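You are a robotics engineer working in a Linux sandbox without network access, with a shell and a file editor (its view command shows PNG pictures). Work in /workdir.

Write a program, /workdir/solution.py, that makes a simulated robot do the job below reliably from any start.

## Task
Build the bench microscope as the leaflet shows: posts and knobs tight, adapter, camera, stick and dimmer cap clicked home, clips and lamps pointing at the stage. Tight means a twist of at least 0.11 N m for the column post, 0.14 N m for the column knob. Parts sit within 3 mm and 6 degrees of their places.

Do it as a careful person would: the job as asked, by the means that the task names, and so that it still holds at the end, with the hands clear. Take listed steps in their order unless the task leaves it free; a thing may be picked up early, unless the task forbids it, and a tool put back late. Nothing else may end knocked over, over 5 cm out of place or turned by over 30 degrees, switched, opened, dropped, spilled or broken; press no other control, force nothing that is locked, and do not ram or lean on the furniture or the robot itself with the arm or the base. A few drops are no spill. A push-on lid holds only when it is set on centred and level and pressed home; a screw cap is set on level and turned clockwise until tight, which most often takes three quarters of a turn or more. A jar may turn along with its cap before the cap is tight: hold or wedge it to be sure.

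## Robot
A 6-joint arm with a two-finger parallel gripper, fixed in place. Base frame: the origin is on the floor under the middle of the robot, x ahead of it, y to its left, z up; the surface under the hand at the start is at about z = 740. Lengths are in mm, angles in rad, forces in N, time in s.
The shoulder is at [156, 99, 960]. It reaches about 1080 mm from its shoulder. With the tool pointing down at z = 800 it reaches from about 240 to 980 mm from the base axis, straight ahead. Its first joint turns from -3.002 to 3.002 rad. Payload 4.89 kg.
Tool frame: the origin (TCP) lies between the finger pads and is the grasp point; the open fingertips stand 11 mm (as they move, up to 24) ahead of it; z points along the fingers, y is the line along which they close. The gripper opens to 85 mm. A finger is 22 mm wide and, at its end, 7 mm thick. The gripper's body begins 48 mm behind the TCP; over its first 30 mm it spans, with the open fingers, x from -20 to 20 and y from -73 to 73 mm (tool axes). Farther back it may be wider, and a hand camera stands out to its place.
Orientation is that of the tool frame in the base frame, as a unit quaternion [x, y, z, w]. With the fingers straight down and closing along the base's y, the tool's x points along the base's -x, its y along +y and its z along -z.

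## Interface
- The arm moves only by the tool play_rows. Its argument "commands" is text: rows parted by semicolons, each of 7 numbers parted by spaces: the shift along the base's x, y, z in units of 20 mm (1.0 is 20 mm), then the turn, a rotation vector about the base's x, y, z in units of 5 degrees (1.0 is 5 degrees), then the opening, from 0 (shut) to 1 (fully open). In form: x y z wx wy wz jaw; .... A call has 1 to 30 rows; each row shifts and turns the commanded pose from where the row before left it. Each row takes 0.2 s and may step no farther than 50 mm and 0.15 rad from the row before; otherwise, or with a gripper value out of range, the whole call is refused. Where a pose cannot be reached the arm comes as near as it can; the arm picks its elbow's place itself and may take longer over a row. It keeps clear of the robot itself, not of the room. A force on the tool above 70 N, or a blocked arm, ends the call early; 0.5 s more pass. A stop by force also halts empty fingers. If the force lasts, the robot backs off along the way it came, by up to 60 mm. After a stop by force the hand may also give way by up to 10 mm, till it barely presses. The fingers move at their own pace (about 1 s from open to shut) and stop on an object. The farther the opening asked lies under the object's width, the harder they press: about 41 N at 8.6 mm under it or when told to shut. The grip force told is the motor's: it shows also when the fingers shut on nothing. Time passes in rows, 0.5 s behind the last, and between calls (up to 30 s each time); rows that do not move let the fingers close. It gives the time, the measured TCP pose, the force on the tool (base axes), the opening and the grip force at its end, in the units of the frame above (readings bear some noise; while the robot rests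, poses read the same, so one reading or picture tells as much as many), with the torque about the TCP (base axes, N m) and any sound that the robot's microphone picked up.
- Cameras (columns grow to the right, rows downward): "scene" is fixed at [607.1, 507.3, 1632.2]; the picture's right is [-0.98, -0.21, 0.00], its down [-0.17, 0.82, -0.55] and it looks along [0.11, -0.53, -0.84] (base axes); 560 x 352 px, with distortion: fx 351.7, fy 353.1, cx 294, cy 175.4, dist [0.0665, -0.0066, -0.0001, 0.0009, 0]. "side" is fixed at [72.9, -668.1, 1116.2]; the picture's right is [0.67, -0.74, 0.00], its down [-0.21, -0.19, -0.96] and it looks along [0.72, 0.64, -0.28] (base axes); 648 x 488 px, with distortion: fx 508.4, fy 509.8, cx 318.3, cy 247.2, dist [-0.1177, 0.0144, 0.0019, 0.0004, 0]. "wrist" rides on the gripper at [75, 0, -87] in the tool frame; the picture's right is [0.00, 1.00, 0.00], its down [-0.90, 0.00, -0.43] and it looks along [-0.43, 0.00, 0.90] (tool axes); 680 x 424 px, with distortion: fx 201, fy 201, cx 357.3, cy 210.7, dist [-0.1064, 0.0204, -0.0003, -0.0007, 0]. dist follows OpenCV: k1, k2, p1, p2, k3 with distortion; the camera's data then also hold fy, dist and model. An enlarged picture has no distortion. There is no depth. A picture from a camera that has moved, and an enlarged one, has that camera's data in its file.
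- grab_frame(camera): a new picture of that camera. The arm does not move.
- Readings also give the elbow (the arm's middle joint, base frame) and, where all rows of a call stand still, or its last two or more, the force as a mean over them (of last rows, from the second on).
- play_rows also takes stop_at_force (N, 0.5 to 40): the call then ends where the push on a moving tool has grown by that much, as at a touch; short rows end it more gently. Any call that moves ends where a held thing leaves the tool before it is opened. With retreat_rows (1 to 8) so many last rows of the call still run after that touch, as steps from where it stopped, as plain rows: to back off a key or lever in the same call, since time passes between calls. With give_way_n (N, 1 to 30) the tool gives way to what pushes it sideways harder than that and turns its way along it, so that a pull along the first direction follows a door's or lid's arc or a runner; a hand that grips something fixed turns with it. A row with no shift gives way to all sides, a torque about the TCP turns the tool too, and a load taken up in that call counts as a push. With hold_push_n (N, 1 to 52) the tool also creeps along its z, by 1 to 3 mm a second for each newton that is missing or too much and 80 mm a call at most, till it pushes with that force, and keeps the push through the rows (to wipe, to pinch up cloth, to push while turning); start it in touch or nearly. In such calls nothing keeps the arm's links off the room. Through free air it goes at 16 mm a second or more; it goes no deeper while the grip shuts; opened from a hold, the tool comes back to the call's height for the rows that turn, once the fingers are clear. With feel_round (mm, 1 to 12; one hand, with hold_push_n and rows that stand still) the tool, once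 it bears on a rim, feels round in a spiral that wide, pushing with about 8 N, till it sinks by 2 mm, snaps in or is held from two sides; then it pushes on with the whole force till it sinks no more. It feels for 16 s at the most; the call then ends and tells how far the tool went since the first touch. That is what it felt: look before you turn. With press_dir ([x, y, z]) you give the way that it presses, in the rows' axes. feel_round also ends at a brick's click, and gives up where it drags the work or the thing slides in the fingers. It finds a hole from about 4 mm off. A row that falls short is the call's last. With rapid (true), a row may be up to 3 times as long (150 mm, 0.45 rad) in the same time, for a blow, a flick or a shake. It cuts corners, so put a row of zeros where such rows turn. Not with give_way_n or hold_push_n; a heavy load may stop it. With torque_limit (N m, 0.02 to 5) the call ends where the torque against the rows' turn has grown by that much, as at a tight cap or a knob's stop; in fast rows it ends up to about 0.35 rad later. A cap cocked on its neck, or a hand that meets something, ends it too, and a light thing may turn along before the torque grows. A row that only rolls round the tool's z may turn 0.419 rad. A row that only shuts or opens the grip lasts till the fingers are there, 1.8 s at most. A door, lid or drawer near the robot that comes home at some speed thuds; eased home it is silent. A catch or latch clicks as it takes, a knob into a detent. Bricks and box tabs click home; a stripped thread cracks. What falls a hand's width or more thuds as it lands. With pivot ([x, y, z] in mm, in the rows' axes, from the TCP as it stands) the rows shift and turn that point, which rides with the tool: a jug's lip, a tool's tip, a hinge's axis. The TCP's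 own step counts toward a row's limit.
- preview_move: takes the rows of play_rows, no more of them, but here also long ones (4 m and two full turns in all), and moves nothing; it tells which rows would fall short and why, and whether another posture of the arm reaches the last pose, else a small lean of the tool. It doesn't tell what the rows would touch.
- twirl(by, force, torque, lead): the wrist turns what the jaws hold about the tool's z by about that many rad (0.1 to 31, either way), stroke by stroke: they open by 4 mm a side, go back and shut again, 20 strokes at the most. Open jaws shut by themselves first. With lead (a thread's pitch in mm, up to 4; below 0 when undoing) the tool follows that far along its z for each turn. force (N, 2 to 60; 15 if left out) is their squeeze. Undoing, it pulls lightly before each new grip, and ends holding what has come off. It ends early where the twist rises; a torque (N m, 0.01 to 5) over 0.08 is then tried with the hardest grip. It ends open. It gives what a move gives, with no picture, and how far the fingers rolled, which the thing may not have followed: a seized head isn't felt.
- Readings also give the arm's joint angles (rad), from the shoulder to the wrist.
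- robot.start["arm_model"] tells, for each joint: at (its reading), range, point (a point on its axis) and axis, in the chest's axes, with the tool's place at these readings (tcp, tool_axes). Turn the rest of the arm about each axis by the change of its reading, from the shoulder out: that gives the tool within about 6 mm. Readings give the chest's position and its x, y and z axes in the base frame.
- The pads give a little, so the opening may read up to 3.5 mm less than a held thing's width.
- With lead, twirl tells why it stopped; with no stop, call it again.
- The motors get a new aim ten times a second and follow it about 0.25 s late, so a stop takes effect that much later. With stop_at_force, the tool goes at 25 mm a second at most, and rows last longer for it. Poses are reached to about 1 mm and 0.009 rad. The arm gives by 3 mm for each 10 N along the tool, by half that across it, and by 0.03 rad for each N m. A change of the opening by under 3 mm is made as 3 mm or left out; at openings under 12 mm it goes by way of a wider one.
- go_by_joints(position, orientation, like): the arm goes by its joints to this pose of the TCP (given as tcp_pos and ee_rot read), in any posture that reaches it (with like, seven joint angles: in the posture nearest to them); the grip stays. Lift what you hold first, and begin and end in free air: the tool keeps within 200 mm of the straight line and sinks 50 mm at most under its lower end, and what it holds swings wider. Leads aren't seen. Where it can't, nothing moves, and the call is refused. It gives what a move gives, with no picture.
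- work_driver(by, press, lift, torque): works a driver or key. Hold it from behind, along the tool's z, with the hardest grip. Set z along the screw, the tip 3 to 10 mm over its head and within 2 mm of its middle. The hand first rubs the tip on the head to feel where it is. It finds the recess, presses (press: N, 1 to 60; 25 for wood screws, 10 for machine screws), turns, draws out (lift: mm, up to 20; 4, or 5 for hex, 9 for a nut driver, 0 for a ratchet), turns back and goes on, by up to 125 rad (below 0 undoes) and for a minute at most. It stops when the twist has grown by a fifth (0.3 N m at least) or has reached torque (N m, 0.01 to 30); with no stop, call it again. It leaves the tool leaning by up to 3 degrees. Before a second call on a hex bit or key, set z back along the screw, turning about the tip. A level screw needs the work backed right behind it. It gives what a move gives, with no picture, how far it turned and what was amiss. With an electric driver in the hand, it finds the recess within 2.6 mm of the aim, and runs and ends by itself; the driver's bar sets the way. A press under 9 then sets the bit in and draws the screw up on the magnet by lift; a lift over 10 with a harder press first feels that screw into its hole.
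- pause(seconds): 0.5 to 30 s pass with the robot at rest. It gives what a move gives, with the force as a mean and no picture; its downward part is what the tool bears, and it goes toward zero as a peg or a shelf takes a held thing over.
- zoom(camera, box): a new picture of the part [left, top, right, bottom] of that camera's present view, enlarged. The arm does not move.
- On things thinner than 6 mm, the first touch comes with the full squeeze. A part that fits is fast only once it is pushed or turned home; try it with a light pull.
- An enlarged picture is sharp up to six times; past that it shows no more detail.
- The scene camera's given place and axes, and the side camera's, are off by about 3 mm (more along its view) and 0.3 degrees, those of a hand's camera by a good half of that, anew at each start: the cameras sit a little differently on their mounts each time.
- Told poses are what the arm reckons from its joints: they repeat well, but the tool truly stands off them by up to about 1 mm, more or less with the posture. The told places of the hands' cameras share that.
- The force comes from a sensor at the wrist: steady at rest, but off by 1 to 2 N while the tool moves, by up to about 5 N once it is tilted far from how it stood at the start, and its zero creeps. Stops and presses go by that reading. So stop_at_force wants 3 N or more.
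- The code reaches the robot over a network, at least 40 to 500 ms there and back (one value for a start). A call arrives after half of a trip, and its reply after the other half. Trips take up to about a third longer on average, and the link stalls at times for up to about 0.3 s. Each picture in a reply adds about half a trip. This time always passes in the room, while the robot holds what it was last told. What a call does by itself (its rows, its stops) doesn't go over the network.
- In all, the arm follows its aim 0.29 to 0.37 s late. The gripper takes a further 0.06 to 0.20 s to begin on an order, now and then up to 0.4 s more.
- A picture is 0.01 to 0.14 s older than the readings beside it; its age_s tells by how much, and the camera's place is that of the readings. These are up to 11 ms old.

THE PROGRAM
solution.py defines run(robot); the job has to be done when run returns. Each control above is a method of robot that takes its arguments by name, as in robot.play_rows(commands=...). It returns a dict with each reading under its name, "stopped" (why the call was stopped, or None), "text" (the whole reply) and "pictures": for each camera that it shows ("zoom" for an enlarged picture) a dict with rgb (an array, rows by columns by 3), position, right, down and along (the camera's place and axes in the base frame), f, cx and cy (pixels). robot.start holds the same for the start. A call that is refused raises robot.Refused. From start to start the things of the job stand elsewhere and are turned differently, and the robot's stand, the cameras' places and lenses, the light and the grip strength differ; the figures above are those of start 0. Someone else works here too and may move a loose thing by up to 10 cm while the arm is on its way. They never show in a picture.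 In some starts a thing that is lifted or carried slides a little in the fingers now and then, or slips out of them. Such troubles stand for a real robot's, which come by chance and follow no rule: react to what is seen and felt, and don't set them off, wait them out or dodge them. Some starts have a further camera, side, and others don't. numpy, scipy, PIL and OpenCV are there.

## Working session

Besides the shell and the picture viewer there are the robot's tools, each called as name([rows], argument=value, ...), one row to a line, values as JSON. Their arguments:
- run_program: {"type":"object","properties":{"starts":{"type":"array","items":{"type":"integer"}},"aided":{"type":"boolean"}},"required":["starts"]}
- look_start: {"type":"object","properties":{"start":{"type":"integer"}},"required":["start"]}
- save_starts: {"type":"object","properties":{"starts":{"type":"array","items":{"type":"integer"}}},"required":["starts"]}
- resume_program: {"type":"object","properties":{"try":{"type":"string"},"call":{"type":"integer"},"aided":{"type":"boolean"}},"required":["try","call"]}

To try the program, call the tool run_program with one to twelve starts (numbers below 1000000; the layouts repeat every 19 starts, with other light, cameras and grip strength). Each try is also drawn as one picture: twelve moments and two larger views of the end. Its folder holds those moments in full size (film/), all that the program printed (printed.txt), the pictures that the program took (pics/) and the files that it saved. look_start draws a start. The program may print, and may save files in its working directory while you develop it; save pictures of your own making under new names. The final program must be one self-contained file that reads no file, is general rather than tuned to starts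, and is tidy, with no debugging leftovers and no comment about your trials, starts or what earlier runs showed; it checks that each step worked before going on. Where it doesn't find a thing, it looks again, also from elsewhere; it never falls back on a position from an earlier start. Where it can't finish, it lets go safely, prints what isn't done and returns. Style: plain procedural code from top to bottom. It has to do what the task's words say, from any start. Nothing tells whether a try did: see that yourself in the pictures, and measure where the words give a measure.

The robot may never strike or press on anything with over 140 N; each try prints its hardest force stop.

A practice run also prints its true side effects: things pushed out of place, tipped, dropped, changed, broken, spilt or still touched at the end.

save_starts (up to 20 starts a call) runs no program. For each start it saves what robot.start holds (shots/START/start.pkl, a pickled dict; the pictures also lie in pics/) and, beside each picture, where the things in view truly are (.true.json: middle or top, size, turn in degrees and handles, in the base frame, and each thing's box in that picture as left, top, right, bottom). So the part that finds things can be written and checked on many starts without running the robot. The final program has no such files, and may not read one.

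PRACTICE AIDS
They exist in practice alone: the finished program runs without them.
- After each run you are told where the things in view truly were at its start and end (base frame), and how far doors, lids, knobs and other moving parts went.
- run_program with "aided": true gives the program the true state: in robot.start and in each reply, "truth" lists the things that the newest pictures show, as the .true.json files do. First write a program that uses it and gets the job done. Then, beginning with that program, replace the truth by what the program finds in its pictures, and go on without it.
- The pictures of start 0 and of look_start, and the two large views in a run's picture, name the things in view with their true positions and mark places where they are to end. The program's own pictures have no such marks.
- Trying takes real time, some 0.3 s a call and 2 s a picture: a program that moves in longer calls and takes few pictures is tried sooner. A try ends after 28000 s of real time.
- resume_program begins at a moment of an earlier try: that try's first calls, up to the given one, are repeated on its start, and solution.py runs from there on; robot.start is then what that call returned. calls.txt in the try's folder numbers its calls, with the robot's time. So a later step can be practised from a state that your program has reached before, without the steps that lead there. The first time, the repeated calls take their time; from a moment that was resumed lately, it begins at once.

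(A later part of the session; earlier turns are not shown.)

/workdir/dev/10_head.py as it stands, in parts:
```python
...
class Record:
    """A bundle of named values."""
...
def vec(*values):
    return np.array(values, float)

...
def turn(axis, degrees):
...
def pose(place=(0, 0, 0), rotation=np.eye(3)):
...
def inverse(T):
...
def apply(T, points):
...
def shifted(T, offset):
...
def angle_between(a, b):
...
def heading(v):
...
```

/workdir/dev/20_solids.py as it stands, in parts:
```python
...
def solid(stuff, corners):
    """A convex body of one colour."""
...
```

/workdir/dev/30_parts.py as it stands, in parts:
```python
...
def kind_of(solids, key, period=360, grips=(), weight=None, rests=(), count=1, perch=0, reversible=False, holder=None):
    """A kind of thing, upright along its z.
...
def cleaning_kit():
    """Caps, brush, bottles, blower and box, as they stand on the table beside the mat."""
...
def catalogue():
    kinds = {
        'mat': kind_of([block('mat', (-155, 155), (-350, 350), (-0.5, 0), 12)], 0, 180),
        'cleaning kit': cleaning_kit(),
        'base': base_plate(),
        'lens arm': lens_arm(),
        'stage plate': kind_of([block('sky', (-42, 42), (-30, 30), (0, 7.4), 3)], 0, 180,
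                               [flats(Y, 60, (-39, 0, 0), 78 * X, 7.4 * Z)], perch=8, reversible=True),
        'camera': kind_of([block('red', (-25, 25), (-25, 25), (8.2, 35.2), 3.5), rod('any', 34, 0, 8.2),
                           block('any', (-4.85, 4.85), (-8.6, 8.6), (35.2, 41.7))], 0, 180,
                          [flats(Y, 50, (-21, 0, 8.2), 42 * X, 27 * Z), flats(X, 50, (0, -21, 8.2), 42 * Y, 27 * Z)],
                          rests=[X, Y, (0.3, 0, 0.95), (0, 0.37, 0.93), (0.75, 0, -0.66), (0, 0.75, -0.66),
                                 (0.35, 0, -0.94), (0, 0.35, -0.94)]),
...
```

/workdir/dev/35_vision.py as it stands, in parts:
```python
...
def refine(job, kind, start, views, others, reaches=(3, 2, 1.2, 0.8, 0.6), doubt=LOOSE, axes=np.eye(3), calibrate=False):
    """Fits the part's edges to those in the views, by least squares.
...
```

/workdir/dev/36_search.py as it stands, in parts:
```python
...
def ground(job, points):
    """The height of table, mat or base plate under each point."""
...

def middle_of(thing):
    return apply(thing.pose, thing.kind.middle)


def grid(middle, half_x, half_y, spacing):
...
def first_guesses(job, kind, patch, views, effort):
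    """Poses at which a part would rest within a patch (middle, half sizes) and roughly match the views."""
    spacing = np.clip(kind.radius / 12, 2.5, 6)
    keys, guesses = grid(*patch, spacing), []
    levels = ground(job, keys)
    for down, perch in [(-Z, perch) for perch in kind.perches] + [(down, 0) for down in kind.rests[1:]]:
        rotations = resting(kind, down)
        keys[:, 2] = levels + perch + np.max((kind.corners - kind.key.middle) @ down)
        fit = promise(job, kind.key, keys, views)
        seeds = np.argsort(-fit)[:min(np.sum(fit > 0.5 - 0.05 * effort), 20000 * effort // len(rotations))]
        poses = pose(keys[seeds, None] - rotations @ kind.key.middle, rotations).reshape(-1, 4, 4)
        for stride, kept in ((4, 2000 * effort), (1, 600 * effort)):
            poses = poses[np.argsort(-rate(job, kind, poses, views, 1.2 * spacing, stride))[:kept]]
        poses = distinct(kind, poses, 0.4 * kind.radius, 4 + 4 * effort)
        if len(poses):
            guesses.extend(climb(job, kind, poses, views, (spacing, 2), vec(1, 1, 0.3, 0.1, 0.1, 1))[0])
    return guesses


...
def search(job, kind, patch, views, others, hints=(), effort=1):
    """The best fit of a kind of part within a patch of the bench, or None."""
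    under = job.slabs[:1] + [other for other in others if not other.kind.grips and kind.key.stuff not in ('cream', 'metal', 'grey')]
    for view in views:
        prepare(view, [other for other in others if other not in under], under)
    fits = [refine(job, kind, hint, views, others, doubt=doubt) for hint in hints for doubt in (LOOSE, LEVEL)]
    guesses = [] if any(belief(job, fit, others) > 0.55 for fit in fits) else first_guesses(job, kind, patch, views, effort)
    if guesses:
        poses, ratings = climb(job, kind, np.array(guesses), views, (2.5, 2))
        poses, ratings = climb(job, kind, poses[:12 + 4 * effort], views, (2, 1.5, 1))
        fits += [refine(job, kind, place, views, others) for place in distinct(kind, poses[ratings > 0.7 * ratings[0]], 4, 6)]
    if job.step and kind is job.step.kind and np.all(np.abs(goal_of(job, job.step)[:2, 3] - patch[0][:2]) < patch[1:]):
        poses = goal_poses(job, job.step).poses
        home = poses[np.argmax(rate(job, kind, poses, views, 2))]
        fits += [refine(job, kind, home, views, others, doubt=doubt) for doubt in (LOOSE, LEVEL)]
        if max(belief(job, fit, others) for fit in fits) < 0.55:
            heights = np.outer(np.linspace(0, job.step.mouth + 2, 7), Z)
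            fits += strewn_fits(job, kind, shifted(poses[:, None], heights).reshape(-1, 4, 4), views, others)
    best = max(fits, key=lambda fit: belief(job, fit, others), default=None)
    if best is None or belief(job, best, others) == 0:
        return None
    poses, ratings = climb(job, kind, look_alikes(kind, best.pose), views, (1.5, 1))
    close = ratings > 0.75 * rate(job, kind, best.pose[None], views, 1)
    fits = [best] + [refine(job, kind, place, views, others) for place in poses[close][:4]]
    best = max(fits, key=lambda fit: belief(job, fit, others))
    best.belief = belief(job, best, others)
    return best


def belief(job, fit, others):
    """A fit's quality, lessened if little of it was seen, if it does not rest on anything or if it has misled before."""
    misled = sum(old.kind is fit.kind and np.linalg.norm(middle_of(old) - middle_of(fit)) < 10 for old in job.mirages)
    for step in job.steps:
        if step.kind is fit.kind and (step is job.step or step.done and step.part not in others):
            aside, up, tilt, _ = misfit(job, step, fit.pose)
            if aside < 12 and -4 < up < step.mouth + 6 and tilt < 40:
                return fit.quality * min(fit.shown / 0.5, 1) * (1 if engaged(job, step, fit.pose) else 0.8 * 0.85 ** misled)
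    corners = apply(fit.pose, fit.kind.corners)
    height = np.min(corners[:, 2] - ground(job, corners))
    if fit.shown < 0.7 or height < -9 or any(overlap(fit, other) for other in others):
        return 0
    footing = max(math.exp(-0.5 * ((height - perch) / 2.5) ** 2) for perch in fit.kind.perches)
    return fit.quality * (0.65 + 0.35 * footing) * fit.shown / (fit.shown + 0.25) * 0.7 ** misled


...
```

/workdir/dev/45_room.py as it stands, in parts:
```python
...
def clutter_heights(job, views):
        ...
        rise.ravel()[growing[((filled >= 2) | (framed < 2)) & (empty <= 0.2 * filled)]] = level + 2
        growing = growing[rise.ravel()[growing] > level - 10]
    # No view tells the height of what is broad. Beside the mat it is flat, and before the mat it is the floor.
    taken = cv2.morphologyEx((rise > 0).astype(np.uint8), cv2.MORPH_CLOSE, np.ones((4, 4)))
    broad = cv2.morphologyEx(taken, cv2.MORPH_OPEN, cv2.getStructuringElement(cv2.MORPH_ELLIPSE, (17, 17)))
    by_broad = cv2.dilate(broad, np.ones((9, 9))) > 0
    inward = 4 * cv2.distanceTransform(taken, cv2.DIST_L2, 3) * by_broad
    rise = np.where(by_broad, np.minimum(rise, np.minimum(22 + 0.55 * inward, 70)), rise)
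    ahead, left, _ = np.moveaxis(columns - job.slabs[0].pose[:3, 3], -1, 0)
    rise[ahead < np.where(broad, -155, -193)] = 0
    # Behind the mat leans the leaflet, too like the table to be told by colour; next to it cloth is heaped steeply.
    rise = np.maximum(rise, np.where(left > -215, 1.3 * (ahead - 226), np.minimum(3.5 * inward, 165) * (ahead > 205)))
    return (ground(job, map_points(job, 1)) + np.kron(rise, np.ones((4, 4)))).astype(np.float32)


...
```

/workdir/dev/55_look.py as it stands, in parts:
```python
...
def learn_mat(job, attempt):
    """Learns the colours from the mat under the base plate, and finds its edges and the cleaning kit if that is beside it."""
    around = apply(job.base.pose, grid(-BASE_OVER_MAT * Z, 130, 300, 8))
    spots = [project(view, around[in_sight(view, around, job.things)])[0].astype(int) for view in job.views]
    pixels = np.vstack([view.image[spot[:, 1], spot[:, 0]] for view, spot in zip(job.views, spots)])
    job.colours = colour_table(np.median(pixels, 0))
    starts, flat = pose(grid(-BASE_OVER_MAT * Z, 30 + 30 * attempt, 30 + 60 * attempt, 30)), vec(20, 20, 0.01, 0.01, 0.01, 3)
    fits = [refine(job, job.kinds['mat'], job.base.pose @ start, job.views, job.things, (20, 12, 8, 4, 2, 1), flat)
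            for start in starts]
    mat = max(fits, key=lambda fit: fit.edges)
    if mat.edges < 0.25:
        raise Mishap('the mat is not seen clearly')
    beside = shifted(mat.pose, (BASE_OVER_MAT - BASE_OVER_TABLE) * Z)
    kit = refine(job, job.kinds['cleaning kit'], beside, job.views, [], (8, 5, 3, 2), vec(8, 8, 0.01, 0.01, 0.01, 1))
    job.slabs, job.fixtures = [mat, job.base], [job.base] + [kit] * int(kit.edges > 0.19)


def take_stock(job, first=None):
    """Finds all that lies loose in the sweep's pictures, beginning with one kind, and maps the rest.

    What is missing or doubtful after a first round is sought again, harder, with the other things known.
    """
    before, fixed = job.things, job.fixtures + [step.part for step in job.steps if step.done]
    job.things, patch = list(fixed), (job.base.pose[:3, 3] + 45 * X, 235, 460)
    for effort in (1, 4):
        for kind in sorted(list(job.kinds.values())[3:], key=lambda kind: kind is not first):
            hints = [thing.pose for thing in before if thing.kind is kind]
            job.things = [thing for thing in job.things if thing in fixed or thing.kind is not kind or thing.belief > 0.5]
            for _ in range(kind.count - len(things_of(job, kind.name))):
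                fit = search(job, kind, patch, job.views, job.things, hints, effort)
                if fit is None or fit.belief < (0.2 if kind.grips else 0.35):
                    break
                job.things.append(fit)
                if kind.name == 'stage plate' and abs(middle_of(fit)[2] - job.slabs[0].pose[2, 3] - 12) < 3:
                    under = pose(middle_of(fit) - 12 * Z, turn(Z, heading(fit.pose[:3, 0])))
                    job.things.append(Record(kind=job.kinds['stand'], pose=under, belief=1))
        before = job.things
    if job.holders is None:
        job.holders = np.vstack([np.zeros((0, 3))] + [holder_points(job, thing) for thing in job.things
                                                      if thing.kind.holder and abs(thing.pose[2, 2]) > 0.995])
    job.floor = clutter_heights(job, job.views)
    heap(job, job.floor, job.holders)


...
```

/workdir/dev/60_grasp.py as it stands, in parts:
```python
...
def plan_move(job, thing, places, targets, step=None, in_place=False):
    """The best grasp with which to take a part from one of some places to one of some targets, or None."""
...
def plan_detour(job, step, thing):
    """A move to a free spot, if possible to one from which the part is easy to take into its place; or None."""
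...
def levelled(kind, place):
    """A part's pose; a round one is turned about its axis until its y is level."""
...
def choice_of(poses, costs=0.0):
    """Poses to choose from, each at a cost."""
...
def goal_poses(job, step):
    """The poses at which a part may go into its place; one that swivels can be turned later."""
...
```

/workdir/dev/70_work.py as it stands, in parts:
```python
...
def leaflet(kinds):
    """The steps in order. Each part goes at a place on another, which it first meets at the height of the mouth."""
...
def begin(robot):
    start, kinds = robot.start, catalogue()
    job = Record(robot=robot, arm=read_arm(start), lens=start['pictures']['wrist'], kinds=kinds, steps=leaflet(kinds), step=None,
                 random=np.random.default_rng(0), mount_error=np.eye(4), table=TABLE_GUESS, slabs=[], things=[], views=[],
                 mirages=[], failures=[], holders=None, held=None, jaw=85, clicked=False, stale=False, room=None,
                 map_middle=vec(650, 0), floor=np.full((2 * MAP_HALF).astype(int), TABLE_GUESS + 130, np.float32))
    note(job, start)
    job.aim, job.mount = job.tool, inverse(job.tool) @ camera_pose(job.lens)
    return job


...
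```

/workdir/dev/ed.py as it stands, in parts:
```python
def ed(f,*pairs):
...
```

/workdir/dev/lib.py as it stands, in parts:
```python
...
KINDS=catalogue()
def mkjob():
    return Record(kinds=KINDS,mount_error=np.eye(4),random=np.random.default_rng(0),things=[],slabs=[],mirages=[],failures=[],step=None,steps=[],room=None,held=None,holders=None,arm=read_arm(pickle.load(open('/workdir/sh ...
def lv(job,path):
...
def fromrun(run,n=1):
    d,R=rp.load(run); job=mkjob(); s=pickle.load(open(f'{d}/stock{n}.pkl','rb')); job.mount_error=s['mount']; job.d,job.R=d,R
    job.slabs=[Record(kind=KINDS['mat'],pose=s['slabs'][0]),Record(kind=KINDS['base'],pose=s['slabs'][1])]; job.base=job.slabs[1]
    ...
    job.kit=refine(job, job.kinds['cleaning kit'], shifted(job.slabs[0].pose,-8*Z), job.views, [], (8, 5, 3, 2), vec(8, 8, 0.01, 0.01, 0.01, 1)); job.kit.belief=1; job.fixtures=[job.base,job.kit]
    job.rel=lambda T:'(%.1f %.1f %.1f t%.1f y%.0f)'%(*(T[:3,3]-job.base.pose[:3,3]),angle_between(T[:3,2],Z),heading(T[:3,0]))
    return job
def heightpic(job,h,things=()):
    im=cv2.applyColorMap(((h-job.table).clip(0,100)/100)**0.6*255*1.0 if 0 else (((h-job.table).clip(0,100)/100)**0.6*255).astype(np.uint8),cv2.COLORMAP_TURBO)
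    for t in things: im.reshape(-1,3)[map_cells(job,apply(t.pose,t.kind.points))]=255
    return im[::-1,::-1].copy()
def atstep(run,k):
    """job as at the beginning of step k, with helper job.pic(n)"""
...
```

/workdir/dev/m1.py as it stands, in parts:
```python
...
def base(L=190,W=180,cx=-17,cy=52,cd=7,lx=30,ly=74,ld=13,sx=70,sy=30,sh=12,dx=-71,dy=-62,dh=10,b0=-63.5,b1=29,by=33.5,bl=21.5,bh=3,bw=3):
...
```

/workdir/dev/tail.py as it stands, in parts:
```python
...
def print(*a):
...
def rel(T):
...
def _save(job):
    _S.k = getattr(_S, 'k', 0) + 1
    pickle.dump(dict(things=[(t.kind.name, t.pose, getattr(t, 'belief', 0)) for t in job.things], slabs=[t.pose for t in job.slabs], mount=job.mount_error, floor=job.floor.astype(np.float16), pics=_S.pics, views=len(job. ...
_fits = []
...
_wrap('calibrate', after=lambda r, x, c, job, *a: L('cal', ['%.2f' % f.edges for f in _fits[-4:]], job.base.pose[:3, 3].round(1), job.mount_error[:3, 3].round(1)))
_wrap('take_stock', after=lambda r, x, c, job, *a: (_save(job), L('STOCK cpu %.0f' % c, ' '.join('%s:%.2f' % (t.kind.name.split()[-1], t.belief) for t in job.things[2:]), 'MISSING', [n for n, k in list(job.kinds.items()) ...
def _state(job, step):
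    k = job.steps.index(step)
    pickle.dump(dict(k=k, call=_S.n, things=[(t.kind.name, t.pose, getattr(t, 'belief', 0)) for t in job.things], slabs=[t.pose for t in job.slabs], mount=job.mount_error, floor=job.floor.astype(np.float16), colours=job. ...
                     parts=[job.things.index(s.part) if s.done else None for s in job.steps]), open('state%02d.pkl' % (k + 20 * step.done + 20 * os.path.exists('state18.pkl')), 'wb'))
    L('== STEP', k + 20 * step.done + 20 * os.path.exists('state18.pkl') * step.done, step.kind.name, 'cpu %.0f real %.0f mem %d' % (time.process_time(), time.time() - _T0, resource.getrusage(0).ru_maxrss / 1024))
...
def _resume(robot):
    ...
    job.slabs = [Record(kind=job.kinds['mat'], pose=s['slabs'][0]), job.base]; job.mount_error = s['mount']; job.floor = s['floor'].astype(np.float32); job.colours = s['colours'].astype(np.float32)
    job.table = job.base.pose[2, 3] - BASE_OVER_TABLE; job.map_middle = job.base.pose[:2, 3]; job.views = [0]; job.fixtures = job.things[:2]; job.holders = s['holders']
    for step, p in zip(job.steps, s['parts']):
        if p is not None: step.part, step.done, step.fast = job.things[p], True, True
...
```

View /tmp/a.png

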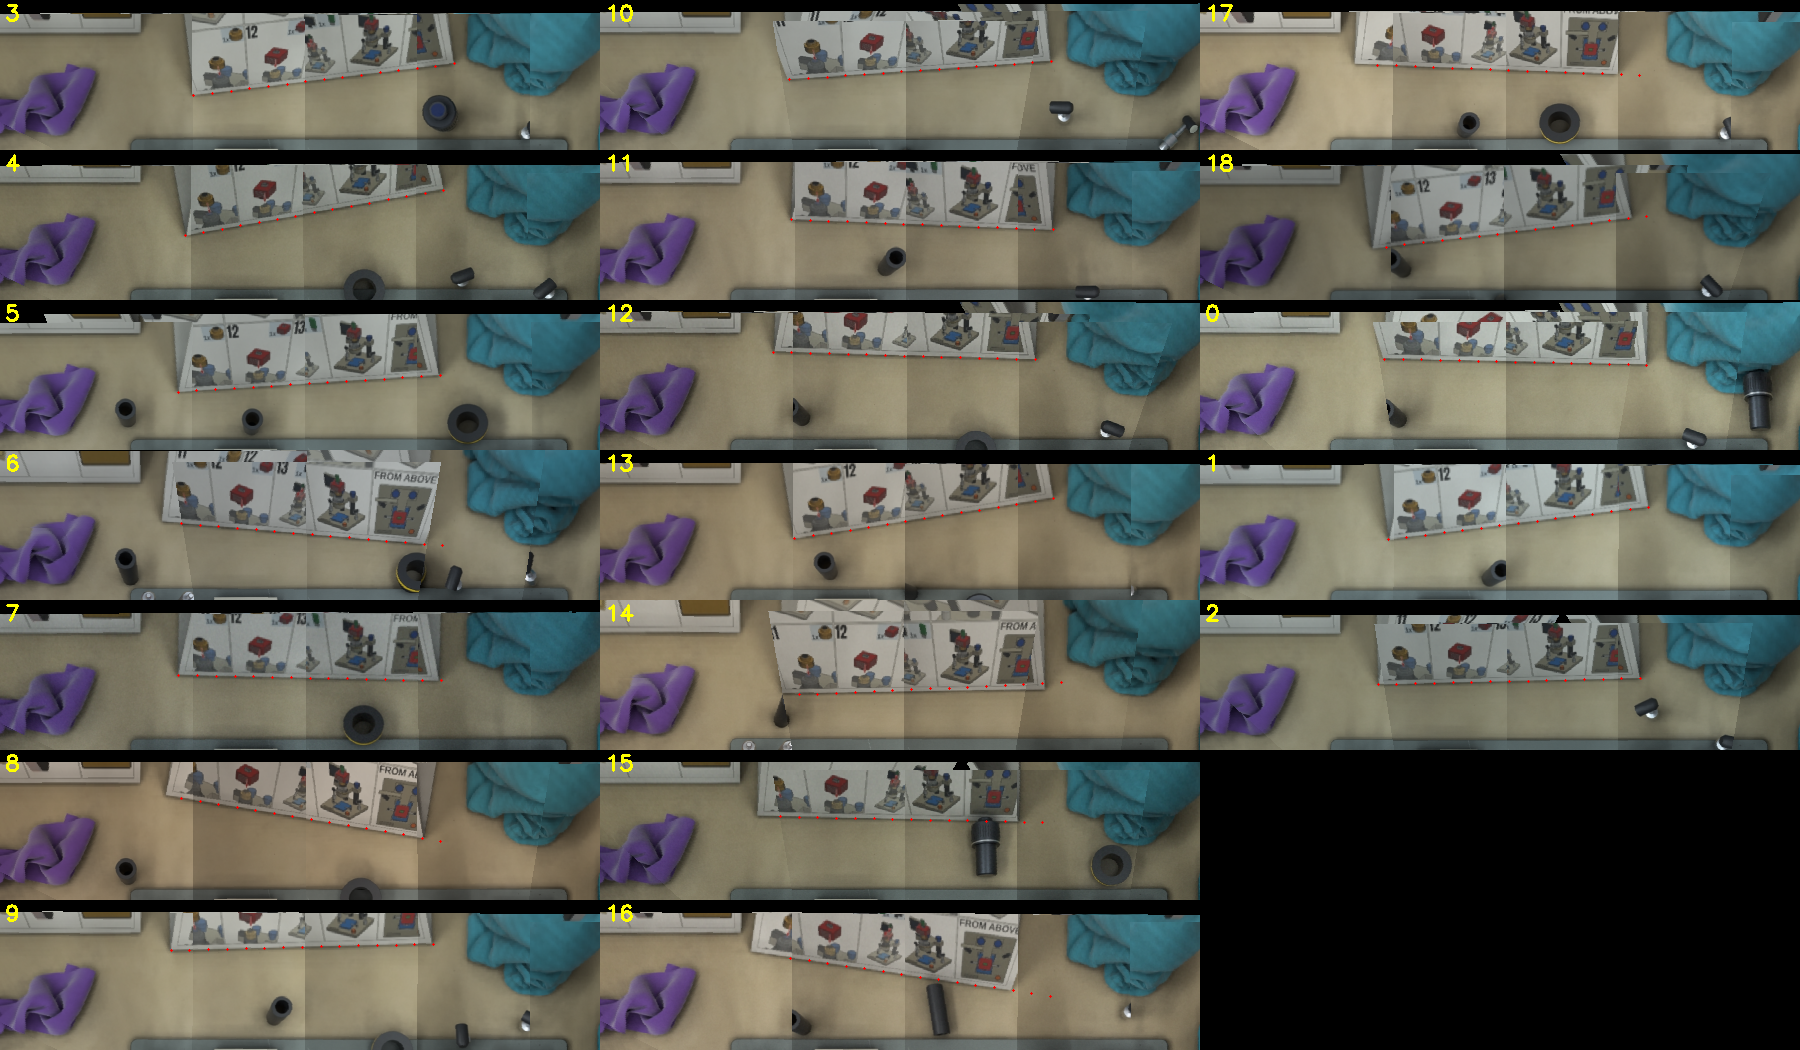

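```bash
cd /workdir/dev; export OMP_NUM_THREADS=1 OPENBLAS_NUM_THREADS=1; mkdir -p bak/v037; cp [0-9][0-9]_*.py tail.py lib.py bak/v037/; cat ed.py; python - <<'E'
from ed import *
ed('30_parts.py',"""        'cleaning kit': cleaning_kit(),
""","""        'leaflet': kind_of([solid('any', vec(*[(x, y, z) for x, z in ((0, 0), (60, 108), (150, 0)) for y in (-210, 210)]))], 0),
        'cleaning kit': cleaning_kit(),
""")
ed('55_look.py',"""    job.slabs, job.fixtures = [mat, job.base], [job.base] + [kit] * int(kit.edges > 0.19)
""","""    job.slabs, job.fixtures = [mat, job.base], [job.base] + [kit] * int(kit.edges > 0.19)
    starts = beside @ pose(grid(vec(270, 70, 0), 40, 40, 20)[:, None], turn(Z, [-6, 0, 6])).reshape(-1, 4, 4)
    fits = [refine(job, job.kinds['leaflet'], start, job.views, [], (20, 12, 8, 4, 2, 1), 1.5 * flat) for start in starts]
    job.leaflet = max(fits, key=lambda fit: fit.edges).pose
""",
'''and finds its edges and the cleaning kit if that is beside it."""''','''and finds its edges, the cleaning kit and the leaflet."""''',
"list(job.kinds.values())[3:]","list(job.kinds.values())[4:]")
ed('36_search.py','''def middle_of(thing):''','''def behind_leaflet(job, points):
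    """How far points are behind the foot of the leaflet, which leans back at the far side of the mat; 0 if they are not."""
    back, aside, _ = np.moveaxis(apply(inverse(job.leaflet), points), -1, 0)
    return np.maximum(back + 3, 0) * (np.abs(aside) < 220)


def middle_of(thing):''',
"""    keys, guesses = grid(*patch, spacing), []
    levels = ground(job, keys)
""","""    keys, guesses = grid(*patch, spacing), []
    keys = keys[behind_leaflet(job, keys) < 10]
    levels = ground(job, keys)
""",
"""    if fit.shown < 0.7 or height < -9 or any(""","""    if fit.shown < 0.7 or height < -9 or behind_leaflet(job, corners).max() > 25 or any(""")
ed('45_room.py',"""    # Behind the mat leans the leaflet, too like the table to be told by colour; next to it cloth is heaped steeply.
    rise = np.maximum(rise, np.where(left > -215, 1.3 * (ahead - 226), np.minimum(3.5 * inward, 165) * (ahead > 205)))
""","""    # The leaflet is too like the table to be told by colour; next to it cloth is heaped steeply, and beyond comes the wall.
    behind, cloth = behind_leaflet(job, columns), np.minimum(3.5 * inward, 165) * (ahead > 205)
    rise = np.maximum(rise, np.where(behind > 0, 1.8 * behind, np.maximum(cloth, 1.8 * (ahead - 315))))
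""","    ahead, left, _ = np.moveaxis(columns - job.slabs[0].pose[:3, 3], -1, 0)\n","    ahead = columns[..., 0] - job.slabs[0].pose[0, 3]\n")
ed('70_work.py',"mirages=[], failures=[], holders=None,","mirages=[], failures=[], leaflet=pose(1e4 * X), holders=None,")
ed('tail.py',"[3:] if sum","[4:] if sum","mount=job.mount_error, floor=job.floor.astype(np.float16), pics","mount=job.mount_error, leaflet=job.leaflet, floor=job.floor.astype(np.float16), pics",
"holders=job.holders,\n","holders=job.holders, leaflet=job.leaflet,\n","job.holders = s['holders']\n","job.holders = s['holders']; job.leaflet = s.get('leaflet', job.leaflet)\n")
ed('lib.py',"return Record(kinds=KINDS,","return Record(leaflet=pose(1e4*X),kinds=KINDS,",
"    job.rel=lambda T:'(%.1f %.1f %.1f t%.1f y%.0f)'%(*(T[:3,3]-job.base.pose[:3,3]),angle_between(T[:3,2],Z),heading(T[:3,0]))\n    return job\ndef heightpic","    job.rel=lambda T:'(%.1f %.1f %.1f t%.1f y%.0f)'%(*(T[:3,3]-job.base.pose[:3,3]),angle_between(T[:3,2],Z),heading(T[:3,0]))\n    job.leaflet=s.get('leaflet',job.leaflet)\n    return job\ndef fitleaf(job):\n    starts = shifted(job.slabs[0].pose,-8*Z) @ pose(grid(vec(270, 70, 0), 40, 40, 20)[:, None], turn(Z, [-6, 0, 6])).reshape(-1, 4, 4)\n    f=max([refine(job, job.kinds['leaflet'], start, job.views, [], (20, 12, 8, 4, 2, 1), 1.5*vec(20, 20, 0.01, 0.01, 0.01, 3)) for start in starts],key=lambda f:f.edges); job.leaflet=f.pose; return f\ndef heightpic")
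E
grep -n "3:\]" *.py | grep -i kind | head; cat t5.py; grep -n "STOCK\|PRINT" ../runs/037_start112/log.txt | cut -c1-260
```

```text
def ed(f,*pairs):
    f='/workdir/dev/'+f; s=open(f).read()
    for a,b in zip(pairs[::2],pairs[1::2]):
        assert s.count(a)==1,(s.count(a),a); s=s.replace(a,b)
    open(f,'w').write(s)
def fn(f,name,new):
    import re
    f='/workdir/dev/'+f; s=open(f).read(); m=re.search(r'^def %s\(.*?(?=^\S|\Z)'%name,s.replace('\n\n\n','\n \n\n'),re.S|re.M); assert m,name
    a=s.index('def %s('%name) if s.startswith('def %s('%name) else s.index('\ndef %s('%name)+1
    m=re.search(r'\n(?=[^\s)])',s[a:]); b=a+m.start()+1 if m else len(s)
    tail='\n\n' if s[:b].endswith('\n\n\n') else ''
    open(f,'w').write(s[:a]+(new.strip('\n')+'\n'+tail if new else '')+s[b:])
35_vision.py:138:        turns = Rotation.from_rotvec(moves[..., 3:].reshape(-1, 3) @ axes.T * (1.5 / kind.radius)).as_matrix()
from lib import *
RUNS={0:'017_start0',1:'013_start1',2:'017_start2',3:'017_start3',4:'013_start4',5:'017_start5',6:'017_start6',7:'017_start7',8:'017_start8',9:'017_start9',10:'017_start10'}
for _i in range(11,19):
    for _d in sorted(glob.glob('/workdir/runs/018_start%d'%(_i+19))): RUNS[_i]=_d.split('/')[-1]
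def compare(job,i):
    line=[]; old=pickle.load(open('/workdir/dev/cal.pkl','rb'))[i][0]; D=job.base.pose@inverse(old)
    for g in gt(i)[1:]:
        g.pose=D@g.pose
        c=[t for t in job.things if t.kind is g.kind]
        if not c: line.append(g.kind.name+' none'); continue
        t=min(c,key=lambda t:np.linalg.norm(middle_of(t)-middle_of(g))); d=np.linalg.norm(middle_of(t)-middle_of(g)); a=angle_between(t.pose[:3,2],g.pose[:3,2])
        if g.kind.reversible: a=min(a,180-a)
        if d>5 or a>20: line.append('%s %.0f %.0f b%.2f @%s'%(g.kind.name,d,a,t.belief,(middle_of(g)-job.base.pose[:3,3]).round()))
    return line
if __name__=='__main__':
  for i in map(int,sys.argv[1:]):
    job=fromrun(RUNS[i]); t0=time.time(); take_stock(job); line=compare(job,i)
    print(i,'%.0fs'%(time.time()-t0),'min %.2f'%min(t.belief for t in job.things[1:] if t.kind.name!='stand'),len(job.things),'; '.join(line),flush=True)
    pickle.dump(([(t.kind.name,t.pose,getattr(t,'belief',1)) for t in job.things],job.floor.astype(np.float16),[t.pose for t in job.slabs]),open(f'/workdir/data/{i}/found2.pkl','wb'))
def loaded(i):
    if i not in RUNS:
        job=layout(i); f=pickle.load(open(f'/workdir/data/{i}/found.pkl','rb')); job.things=[job.base]+[Record(kind=KINDS[n],pose=T,belief=0.5) for n,T in f[0][1:]]; job.floor=f[1]; job.gt=gt(i)[1:]; job.steps=leaflet(KINDS); job.width=85; return job
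    job=fromrun(RUNS[i]); f=pickle.load(open(f'/workdir/data/{i}/found2.pkl','rb'))
    job.things=[job.base]+[Record(kind=KINDS[n],pose=T,belief=b) for n,T,b in f[0][1:]]; job.floor=f[1].astype(np.float32)
    old=pickle.load(open('/workdir/dev/cal.pkl','rb'))[i][0]; D=job.base.pose@inverse(old); job.gt=gt(i)[1:]
    for g in job.gt: g.pose=D@g.pose
    return job
def spot(job,p,r=45,n=4,half=130,things=None):
    c=job.base.pose[:3,3]+p; vs=[v for v in job.views if in_picture(v,project(v,c)[0],10)]
    vs=sorted(vs,key=lambda v:np.linalg.norm(project(v,c)[0]-v.centre))[:n]
    things=[t for t in (things or job.things[1:]) if np.linalg.norm(middle_of(t)-c)<r+60]
    ims=[draw(v,things,c,half,half/r/project(v,c)[1]) for v in vs]
    if ims: cv2.putText(ims[0],str(sum(in_picture(v,project(v,c)[0],10) for v in job.views)),(5,20),0,0.6,(0,255,255),2)
    return np.hstack(ims+[np.zeros((2*half,2*half,3),np.uint8)]*(n-len(ims)))
4:  81 c60 p30 STOCK cpu 32 arm:0.69 plate:0.78 stand:1.00 camera:0.58 monitor:0.65 light:0.68 lens:0.73 tube:0.81 tube:0.76 adapter:0.76 cap:0.66 knob:0.74 knob:0.63 stick:0.61 rack:0.80 rack:0.71 lamp:0.68 lamp:0.65 post:0.63 post:0.59 clip:0.83 clip:0.57 pe
82: 638 c365 p118 STOCK cpu 11 cap:0.78 plate:0.89 clip:0.78 clip:0.79 post:0.66 arm:0.67 camera:0.57 monitor:0.66 light:0.66 lens:0.73 tube:0.81 tube:0.77 adapter:0.74 knob:0.75 knob:0.64 stick:0.60 rack:0.82 rack:0.73 lamp:0.68 lamp:0.67 peg:0.55 peg:0.53 st
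88: 671 c380 p124 PRINT column post: there is no room to take the column post; trying again
89: 736 c431 p149 STOCK cpu 11 cap:0.78 plate:0.89 clip:0.78 clip:0.79 post:0.66 arm:0.69 camera:0.57 monitor:0.65 light:0.68 lens:0.73 tube:0.80 tube:0.77 adapter:0.73 knob:0.72 knob:0.67 stick:0.59 rack:0.77 rack:0.76 lamp:0.65 lamp:0.63 peg:0.54 peg:0.54 st
95: 756 c437 p152 PRINT column post: there is no room to take the column post; trying again
96: 820 c488 p177 STOCK cpu 11 cap:0.78 plate:0.89 clip:0.78 clip:0.79 post:0.66 arm:0.69 camera:0.58 monitor:0.68 light:0.63 lens:0.73 tube:0.82 tube:0.76 adapter:0.76 knob:0.74 knob:0.65 stick:0.62 rack:0.81 rack:0.72 lamp:0.64 lamp:0.62 peg:0.55 peg:0.53 st
102: 841 c495 p180 PRINT column post: there is no room to take the column post; trying again
103: 904 c546 p205 STOCK cpu 12 cap:0.78 plate:0.89 clip:0.78 clip:0.79 post:0.66 arm:0.67 camera:0.57 monitor:0.63 light:0.67 lens:0.74 tube:0.80 tube:0.75 adapter:0.69 knob:0.76 knob:0.68 stick:0.60 rack:0.74 rack:0.80 lamp:0.68 lamp:0.62 peg:0.55 peg:0.51 s
105: 995 c608 p236 STOCK cpu 12 cap:0.78 plate:0.89 clip:0.78 clip:0.79 post:0.66 arm:0.69 camera:0.57 monitor:0.69 light:0.63 lens:0.70 tube:0.80 tube:0.77 adapter:0.73 knob:0.74 knob:0.64 stick:0.62 rack:0.82 rack:0.73 lamp:0.65 lamp:0.62 peg:0.57 peg:0.53 s
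107:1084 c670 p267 STOCK cpu 10 cap:0.78 plate:0.89 clip:0.78 clip:0.79 post:0.66 arm:0.70 camera:0.55 monitor:0.69 light:0.68 lens:0.71 tube:0.80 tube:0.77 adapter:0.73 knob:0.75 knob:0.65 stick:0.64 rack:0.81 rack:0.75 lamp:0.66 lamp:0.65 peg:0.57 peg:0.51 s
113:1114 c685 p273 PRINT column post: there is no room to take the column post; trying again
114:1178 c736 p298 STOCK cpu 11 cap:0.78 plate:0.89 clip:0.78 clip:0.79 post:0.66 arm:0.69 camera:0.59 monitor:0.64 light:0.69 lens:0.75 tube:0.83 tube:0.75 adapter:0.75 knob:0.73 knob:0.65 stick:0.64 rack:0.82 rack:0.77 lamp:0.67 lamp:0.65 peg:0.55 peg:0.51 s
120:1198 c743 p301 PRINT column post: there is no room to take the column post; trying again
121:1262 c794 p326 STOCK cpu 10 cap:0.78 plate:0.89 clip:0.78 clip:0.79 post:0.66 arm:0.71 camera:0.56 monitor:0.66 light:0.68 lens:0.73 tube:0.79 tube:0.78 adapter:0.72 knob:0.74 knob:0.64 stick:0.66 rack:0.78 rack:0.76 lamp:0.67 lamp:0.63 peg:0.56 peg:0.52 s
123:1343 c850 p354 STOCK cpu 14 cap:0.78 plate:0.89 clip:0.78 clip:0.79 post:0.66 arm:0.71 camera:0.55 monitor:0.67 light:0.66 lens:0.73 tube:0.81 tube:0.79 adapter:0.70 knob:0.76 knob:0.65 stick:0.63 rack:0.80 rack:0.76 lamp:0.67 lamp:0.64 peg:0.54 peg:0.52 s
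129:1380 c866 p360 PRINT column post: there is no room to take the column post; trying again
130:1445 c917 p385 STOCK cpu 12 cap:0.78 plate:0.89 clip:0.78 clip:0.79 post:0.66 arm:0.70 camera:0.57 monitor:0.65 light:0.68 lens:0.75 tube:0.81 tube:0.76 adapter:0.72 knob:0.73 knob:0.65 stick:0.61 rack:0.80 rack:0.79 lamp:0.66 lamp:0.63 peg:0.58 peg:0.52 s
136:1476 c931 p391 PRINT column post: there is no room to take the column post; trying again
137:1540 c982 p416 STOCK cpu 11 cap:0.78 plate:0.89 clip:0.78 clip:0.79 post:0.66 arm:0.66 camera:0.54 monitor:0.62 light:0.67 lens:0.74 tube:0.78 tube:0.76 adapter:0.73 knob:0.74 knob:0.65 stick:0.61 rack:0.77 rack:0.77 lamp:0.66 lamp:0.63 peg:0.54 peg:0.53 s
143:1569 c995 p422 PRINT column post: there is no room to take the column post; trying again
144:1633 c1046 p447 STOCK cpu 12 cap:0.78 plate:0.89 clip:0.78 clip:0.79 post:0.66 arm:0.70 camera:0.57 monitor:0.67 light:0.66 lens:0.72 tube:0.80 tube:0.78 adapter:0.75 knob:0.74 knob:0.65 stick:0.62 rack:0.80 rack:0.75 lamp:0.65 lamp:0.63 peg:0.56 peg:0.51 
147:1679 c1069 p454 PRINT column post: the fingers did not close on the column post; trying again
149:1682 c1071 p454 PRINT Not done: column post, spacer tube, spacer tube, side lamp, side lamp, lens arm, column knob, column knob, ring light, zoom lens, adapter, camera, monitor, stick
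```

```bash
cd /workdir/dev; export OMP_NUM_THREADS=1 OPENBLAS_NUM_THREADS=1; python - <<'E'
from ed import *
ed('36_search.py',"""    under = job.slabs[:1] + [other for other in others if not other.kind.grips and kind.key.stuff not in ('cream', 'metal', 'grey')]
""","""    pale = kind.key.stuff in ('cream', 'grey') or kind.key.stuff == 'metal' and effort == 1
    under = job.slabs[:1] + [other for other in others if not other.kind.grips and not pale]
""")
E
cat > e.py <<'E'
from lib import *
for run,ns in (('037_start112',(2,3,4,5,6)),('037_start113',(1,)),('037_start116',(1,))):
  for n in ns:
    job=fromrun(run,n); 
    f=fitleaf(fromrun(run,1)); job.leaflet=f.pose
    posts=[t for t in job.found if t.kind.name=='column post']
    keep=[t for t in posts if t.belief>0.5]
    job.things=[job.base]+[t for t in job.found if t.kind.name!='column post']+keep
    print(run,n,'was',[(job.rel(t.pose),round(t.belief,2)) for t in posts])
    for effort in (1,4):
        t=time.time(); fit=search(job,KINDS['column post'],(job.base.pose[:3,3]+45*X,235,460),job.views,job.things,[],effort)
        print('   ',effort,'%.1fs'%(time.time()-t),fit and (job.rel(fit.pose),round(fit.belief,2),'e%.2f c%.2f s%.1f'%(fit.edges,fit.colour,fit.shown)))
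E
python e.py
```

```text
037_start112 2 was [('(68.5 -30.3 -0.1 t0.0 y152)', np.float64(0.66)), ('(284.4 -79.7 -14.0 t92.2 y-136)', np.float64(0.3))]
    1 2.5s ('(-131.0 7.9 -16.7 t90.1 y-178)', np.float64(0.27), 'e0.43 c0.98 s7.9')
    4 1.8s ('(62.7 32.4 8.5 t89.9 y60)', np.float64(0.64), 'e0.69 c0.96 s8.0')
037_start112 3 was [('(68.5 -30.3 -0.1 t0.0 y152)', np.float64(0.66)), ('(280.6 -79.7 -17.4 t90.1 y180)', np.float64(0.48))]
    1 2.4s ('(290.1 156.8 -17.2 t89.7 y-10)', np.float64(0.5), 'e0.59 c0.87 s5.1')
    4 2.0s ('(62.6 32.5 8.5 t90.0 y-122)', np.float64(0.63), 'e0.68 c0.95 s8.5')
037_start112 4 was [('(68.5 -30.3 -0.1 t0.0 y152)', np.float64(0.66)), ('(284.1 9.6 -17.3 t90.1 y177)', np.float64(0.48))]
    1 2.2s ('(-130.7 8.2 -18.6 t90.1 y-5)', np.float64(0.26), 'e0.41 c0.98 s9.1')
    4 2.2s ('(62.7 32.3 8.2 t89.9 y58)', np.float64(0.62), 'e0.66 c0.95 s10.7')
037_start112 5 was [('(68.5 -30.3 -0.1 t0.0 y152)', np.float64(0.66)), ('(157.6 -328.8 -10.1 t89.7 y1)', np.float64(0.35))]
    1 1.7s ('(-131.4 111.6 -15.6 t90.1 y8)', np.float64(0.28), 'e0.43 c0.98 s5.4')
    4 1.6s ('(62.7 32.5 8.5 t89.9 y137)', np.float64(0.66), 'e0.71 c0.95 s8.3')
037_start112 6 was [('(68.5 -30.3 -0.1 t0.0 y152)', np.float64(0.66)), ('(158.4 -349.4 -11.9 t87.8 y172)', np.float64(0.29))]
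    1 1.9s ('(-131.0 7.8 -16.2 t90.0 y-180)', np.float64(0.27), 'e0.42 c0.98 s9.0')
    4 2.2s ('(62.7 32.3 8.4 t89.9 y-122)', np.float64(0.64), 'e0.68 c0.96 s10.3')
037_start113 1 was [('(135.3 321.9 -18.5 t0.1 y24)', np.float64(0.51)), ('(259.0 144.2 -17.2 t90.3 y10)', np.float64(0.47))]
    1 1.6s ('(135.5 277.8 -19.1 t0.2 y5)', np.float64(0.45), 'e0.50 c0.95 s5.6')
    4 1.3s ('(135.5 277.8 -19.1 t0.2 y9)', np.float64(0.45), 'e0.50 c0.95 s5.6')
037_start116 1 was [('(135.0 321.9 -17.7 t0.1 y-8)', np.float64(0.58)), ('(266.9 208.2 -17.9 t89.0 y-173)', np.float64(0.52))]
    1 1.7s ('(271.9 -22.5 -17.2 t88.8 y148)', np.float64(0.55), 'e0.61 c0.96 s4.6')
    4 1.3s ('(135.1 278.1 -17.8 t0.0 y11)', np.float64(0.52), 'e0.58 c0.91 s5.6')
```

```bash
cd /workdir/dev; export OMP_NUM_THREADS=1 OPENBLAS_NUM_THREADS=1; python - <<'E'
from ed import *
ed('36_search.py',"""    if fit.shown < 0.7 or height < -9 or behind_leaflet(job, corners).max() > 25 or any(""",
"""    printed = np.any(behind_leaflet(job, corners) > 7.5 + 0.55 * np.abs(corners[:, 2] - job.table))
    if fit.shown < 0.7 or height < -9 or printed or any(""",
"    keys = keys[behind_leaflet(job, keys) < 10]","    keys = keys[behind_leaflet(job, keys) < 3]")
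E
python e.py | grep -v was
```

```text
    1 1.9s ('(-131.0 7.9 -16.7 t90.1 y-178)', np.float64(0.27), 'e0.43 c0.98 s7.9')
    4 1.7s ('(62.7 32.4 8.5 t89.9 y60)', np.float64(0.64), 'e0.69 c0.96 s8.0')
    1 1.6s ('(-131.8 9.5 -14.5 t89.6 y7)', np.float64(0.28), 'e0.42 c0.96 s5.6')
    4 1.7s ('(62.6 32.5 8.5 t90.0 y63)', np.float64(0.63), 'e0.67 c0.95 s8.5')
    1 1.8s ('(-130.7 8.2 -18.6 t90.1 y-5)', np.float64(0.26), 'e0.41 c0.98 s9.1')
    4 2.1s ('(62.7 32.3 8.3 t90.0 y60)', np.float64(0.63), 'e0.66 c0.96 s10.6')
    1 1.7s ('(-131.7 -21.6 -12.9 t93.7 y-25)', np.float64(0.23), 'e0.38 c0.98 s5.6')
    4 1.7s ('(62.7 32.5 8.5 t89.9 y137)', np.float64(0.66), 'e0.71 c0.95 s8.3')
    1 1.8s ('(-131.0 7.8 -16.2 t90.0 y-180)', np.float64(0.27), 'e0.42 c0.98 s9.0')
    4 1.9s ('(62.7 32.3 8.3 t89.9 y59)', np.float64(0.63), 'e0.67 c0.95 s10.3')
    1 1.7s ('(135.5 277.8 -19.1 t0.2 y5)', np.float64(0.45), 'e0.50 c0.96 s5.6')
    4 1.4s ('(135.5 277.8 -19.1 t0.2 y9)', np.float64(0.45), 'e0.50 c0.95 s5.6')
    1 1.6s ('(135.1 278.1 -17.9 t0.1 y5)', np.float64(0.52), 'e0.58 c0.93 s5.6')
    4 1.3s ('(135.1 278.1 -17.8 t0.0 y11)', np.float64(0.52), 'e0.58 c0.91 s5.6')
```

```bash
cd /workdir/dev; export OMP_NUM_THREADS=1 OPENBLAS_NUM_THREADS=1; cat > e.py <<'E'
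from lib import *
ims=[]
for run,n,k in (('037_start112',2,5),('037_start108',3,7)):
    job=fromrun(run,n); job.leaflet=fitleaf(fromrun(run,1)).pose
    old=atstep(run,k); job.holders=old.holders
    job.step=job.steps[k]
    for st,o in zip(job.steps,old.steps):
        if o.done: st.done=st.fast=True; st.part=o.part
    job.things=[job.base]+job.found
    take_stock(job,job.step.kind)
    th=[t for t in job.things if t.kind is job.step.kind and t not in [s.part for s in job.steps]][0]
    print(run,job.rel(th.pose),th.belief)
    t=time.time(); p=plan_move(job,th,choice_of(levelled(th.kind,th.pose)),goal_poses(job,job.step),job.step); print('direct',p and (p.cost,p.hold.lean,p.opening),time.time()-t)
    t=time.time(); p=plan_detour(job,job.step,th); print('detour',p and (p.cost,p.onward,p.hold.lean,p.opening,job.rel(p.place@p.grasp)),time.time()-t)
    ims.append(heightpic(job,job.floor,job.things))
cv2.imwrite('/tmp/a.png',np.vstack(ims))
E
python e.py
```

```text
037_start112 (62.7 32.4 8.5 t89.9 y59) 0.6459089828147556
direct (np.float64(10.127990267129626), np.int64(60), 26) 0.11825680732727051
detour (np.float64(10.657917290083084), np.float64(2.2831971133277036), np.int64(60), 26, '(14.9 61.9 27.2 t150.1 y148)') 0.7441296577453613
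037_start108 (233.5 16.0 -13.0 t89.8 y-27) 0.670130650498385
direct (np.float64(6.410848019394129), np.int64(240), 36) 0.17881202697753906
detour (np.float64(3.571822839333539), np.float64(7.646519949389208), np.int64(90), 36, '(243.3 35.4 3.1 t179.8 y63)') 5.725301504135132
```

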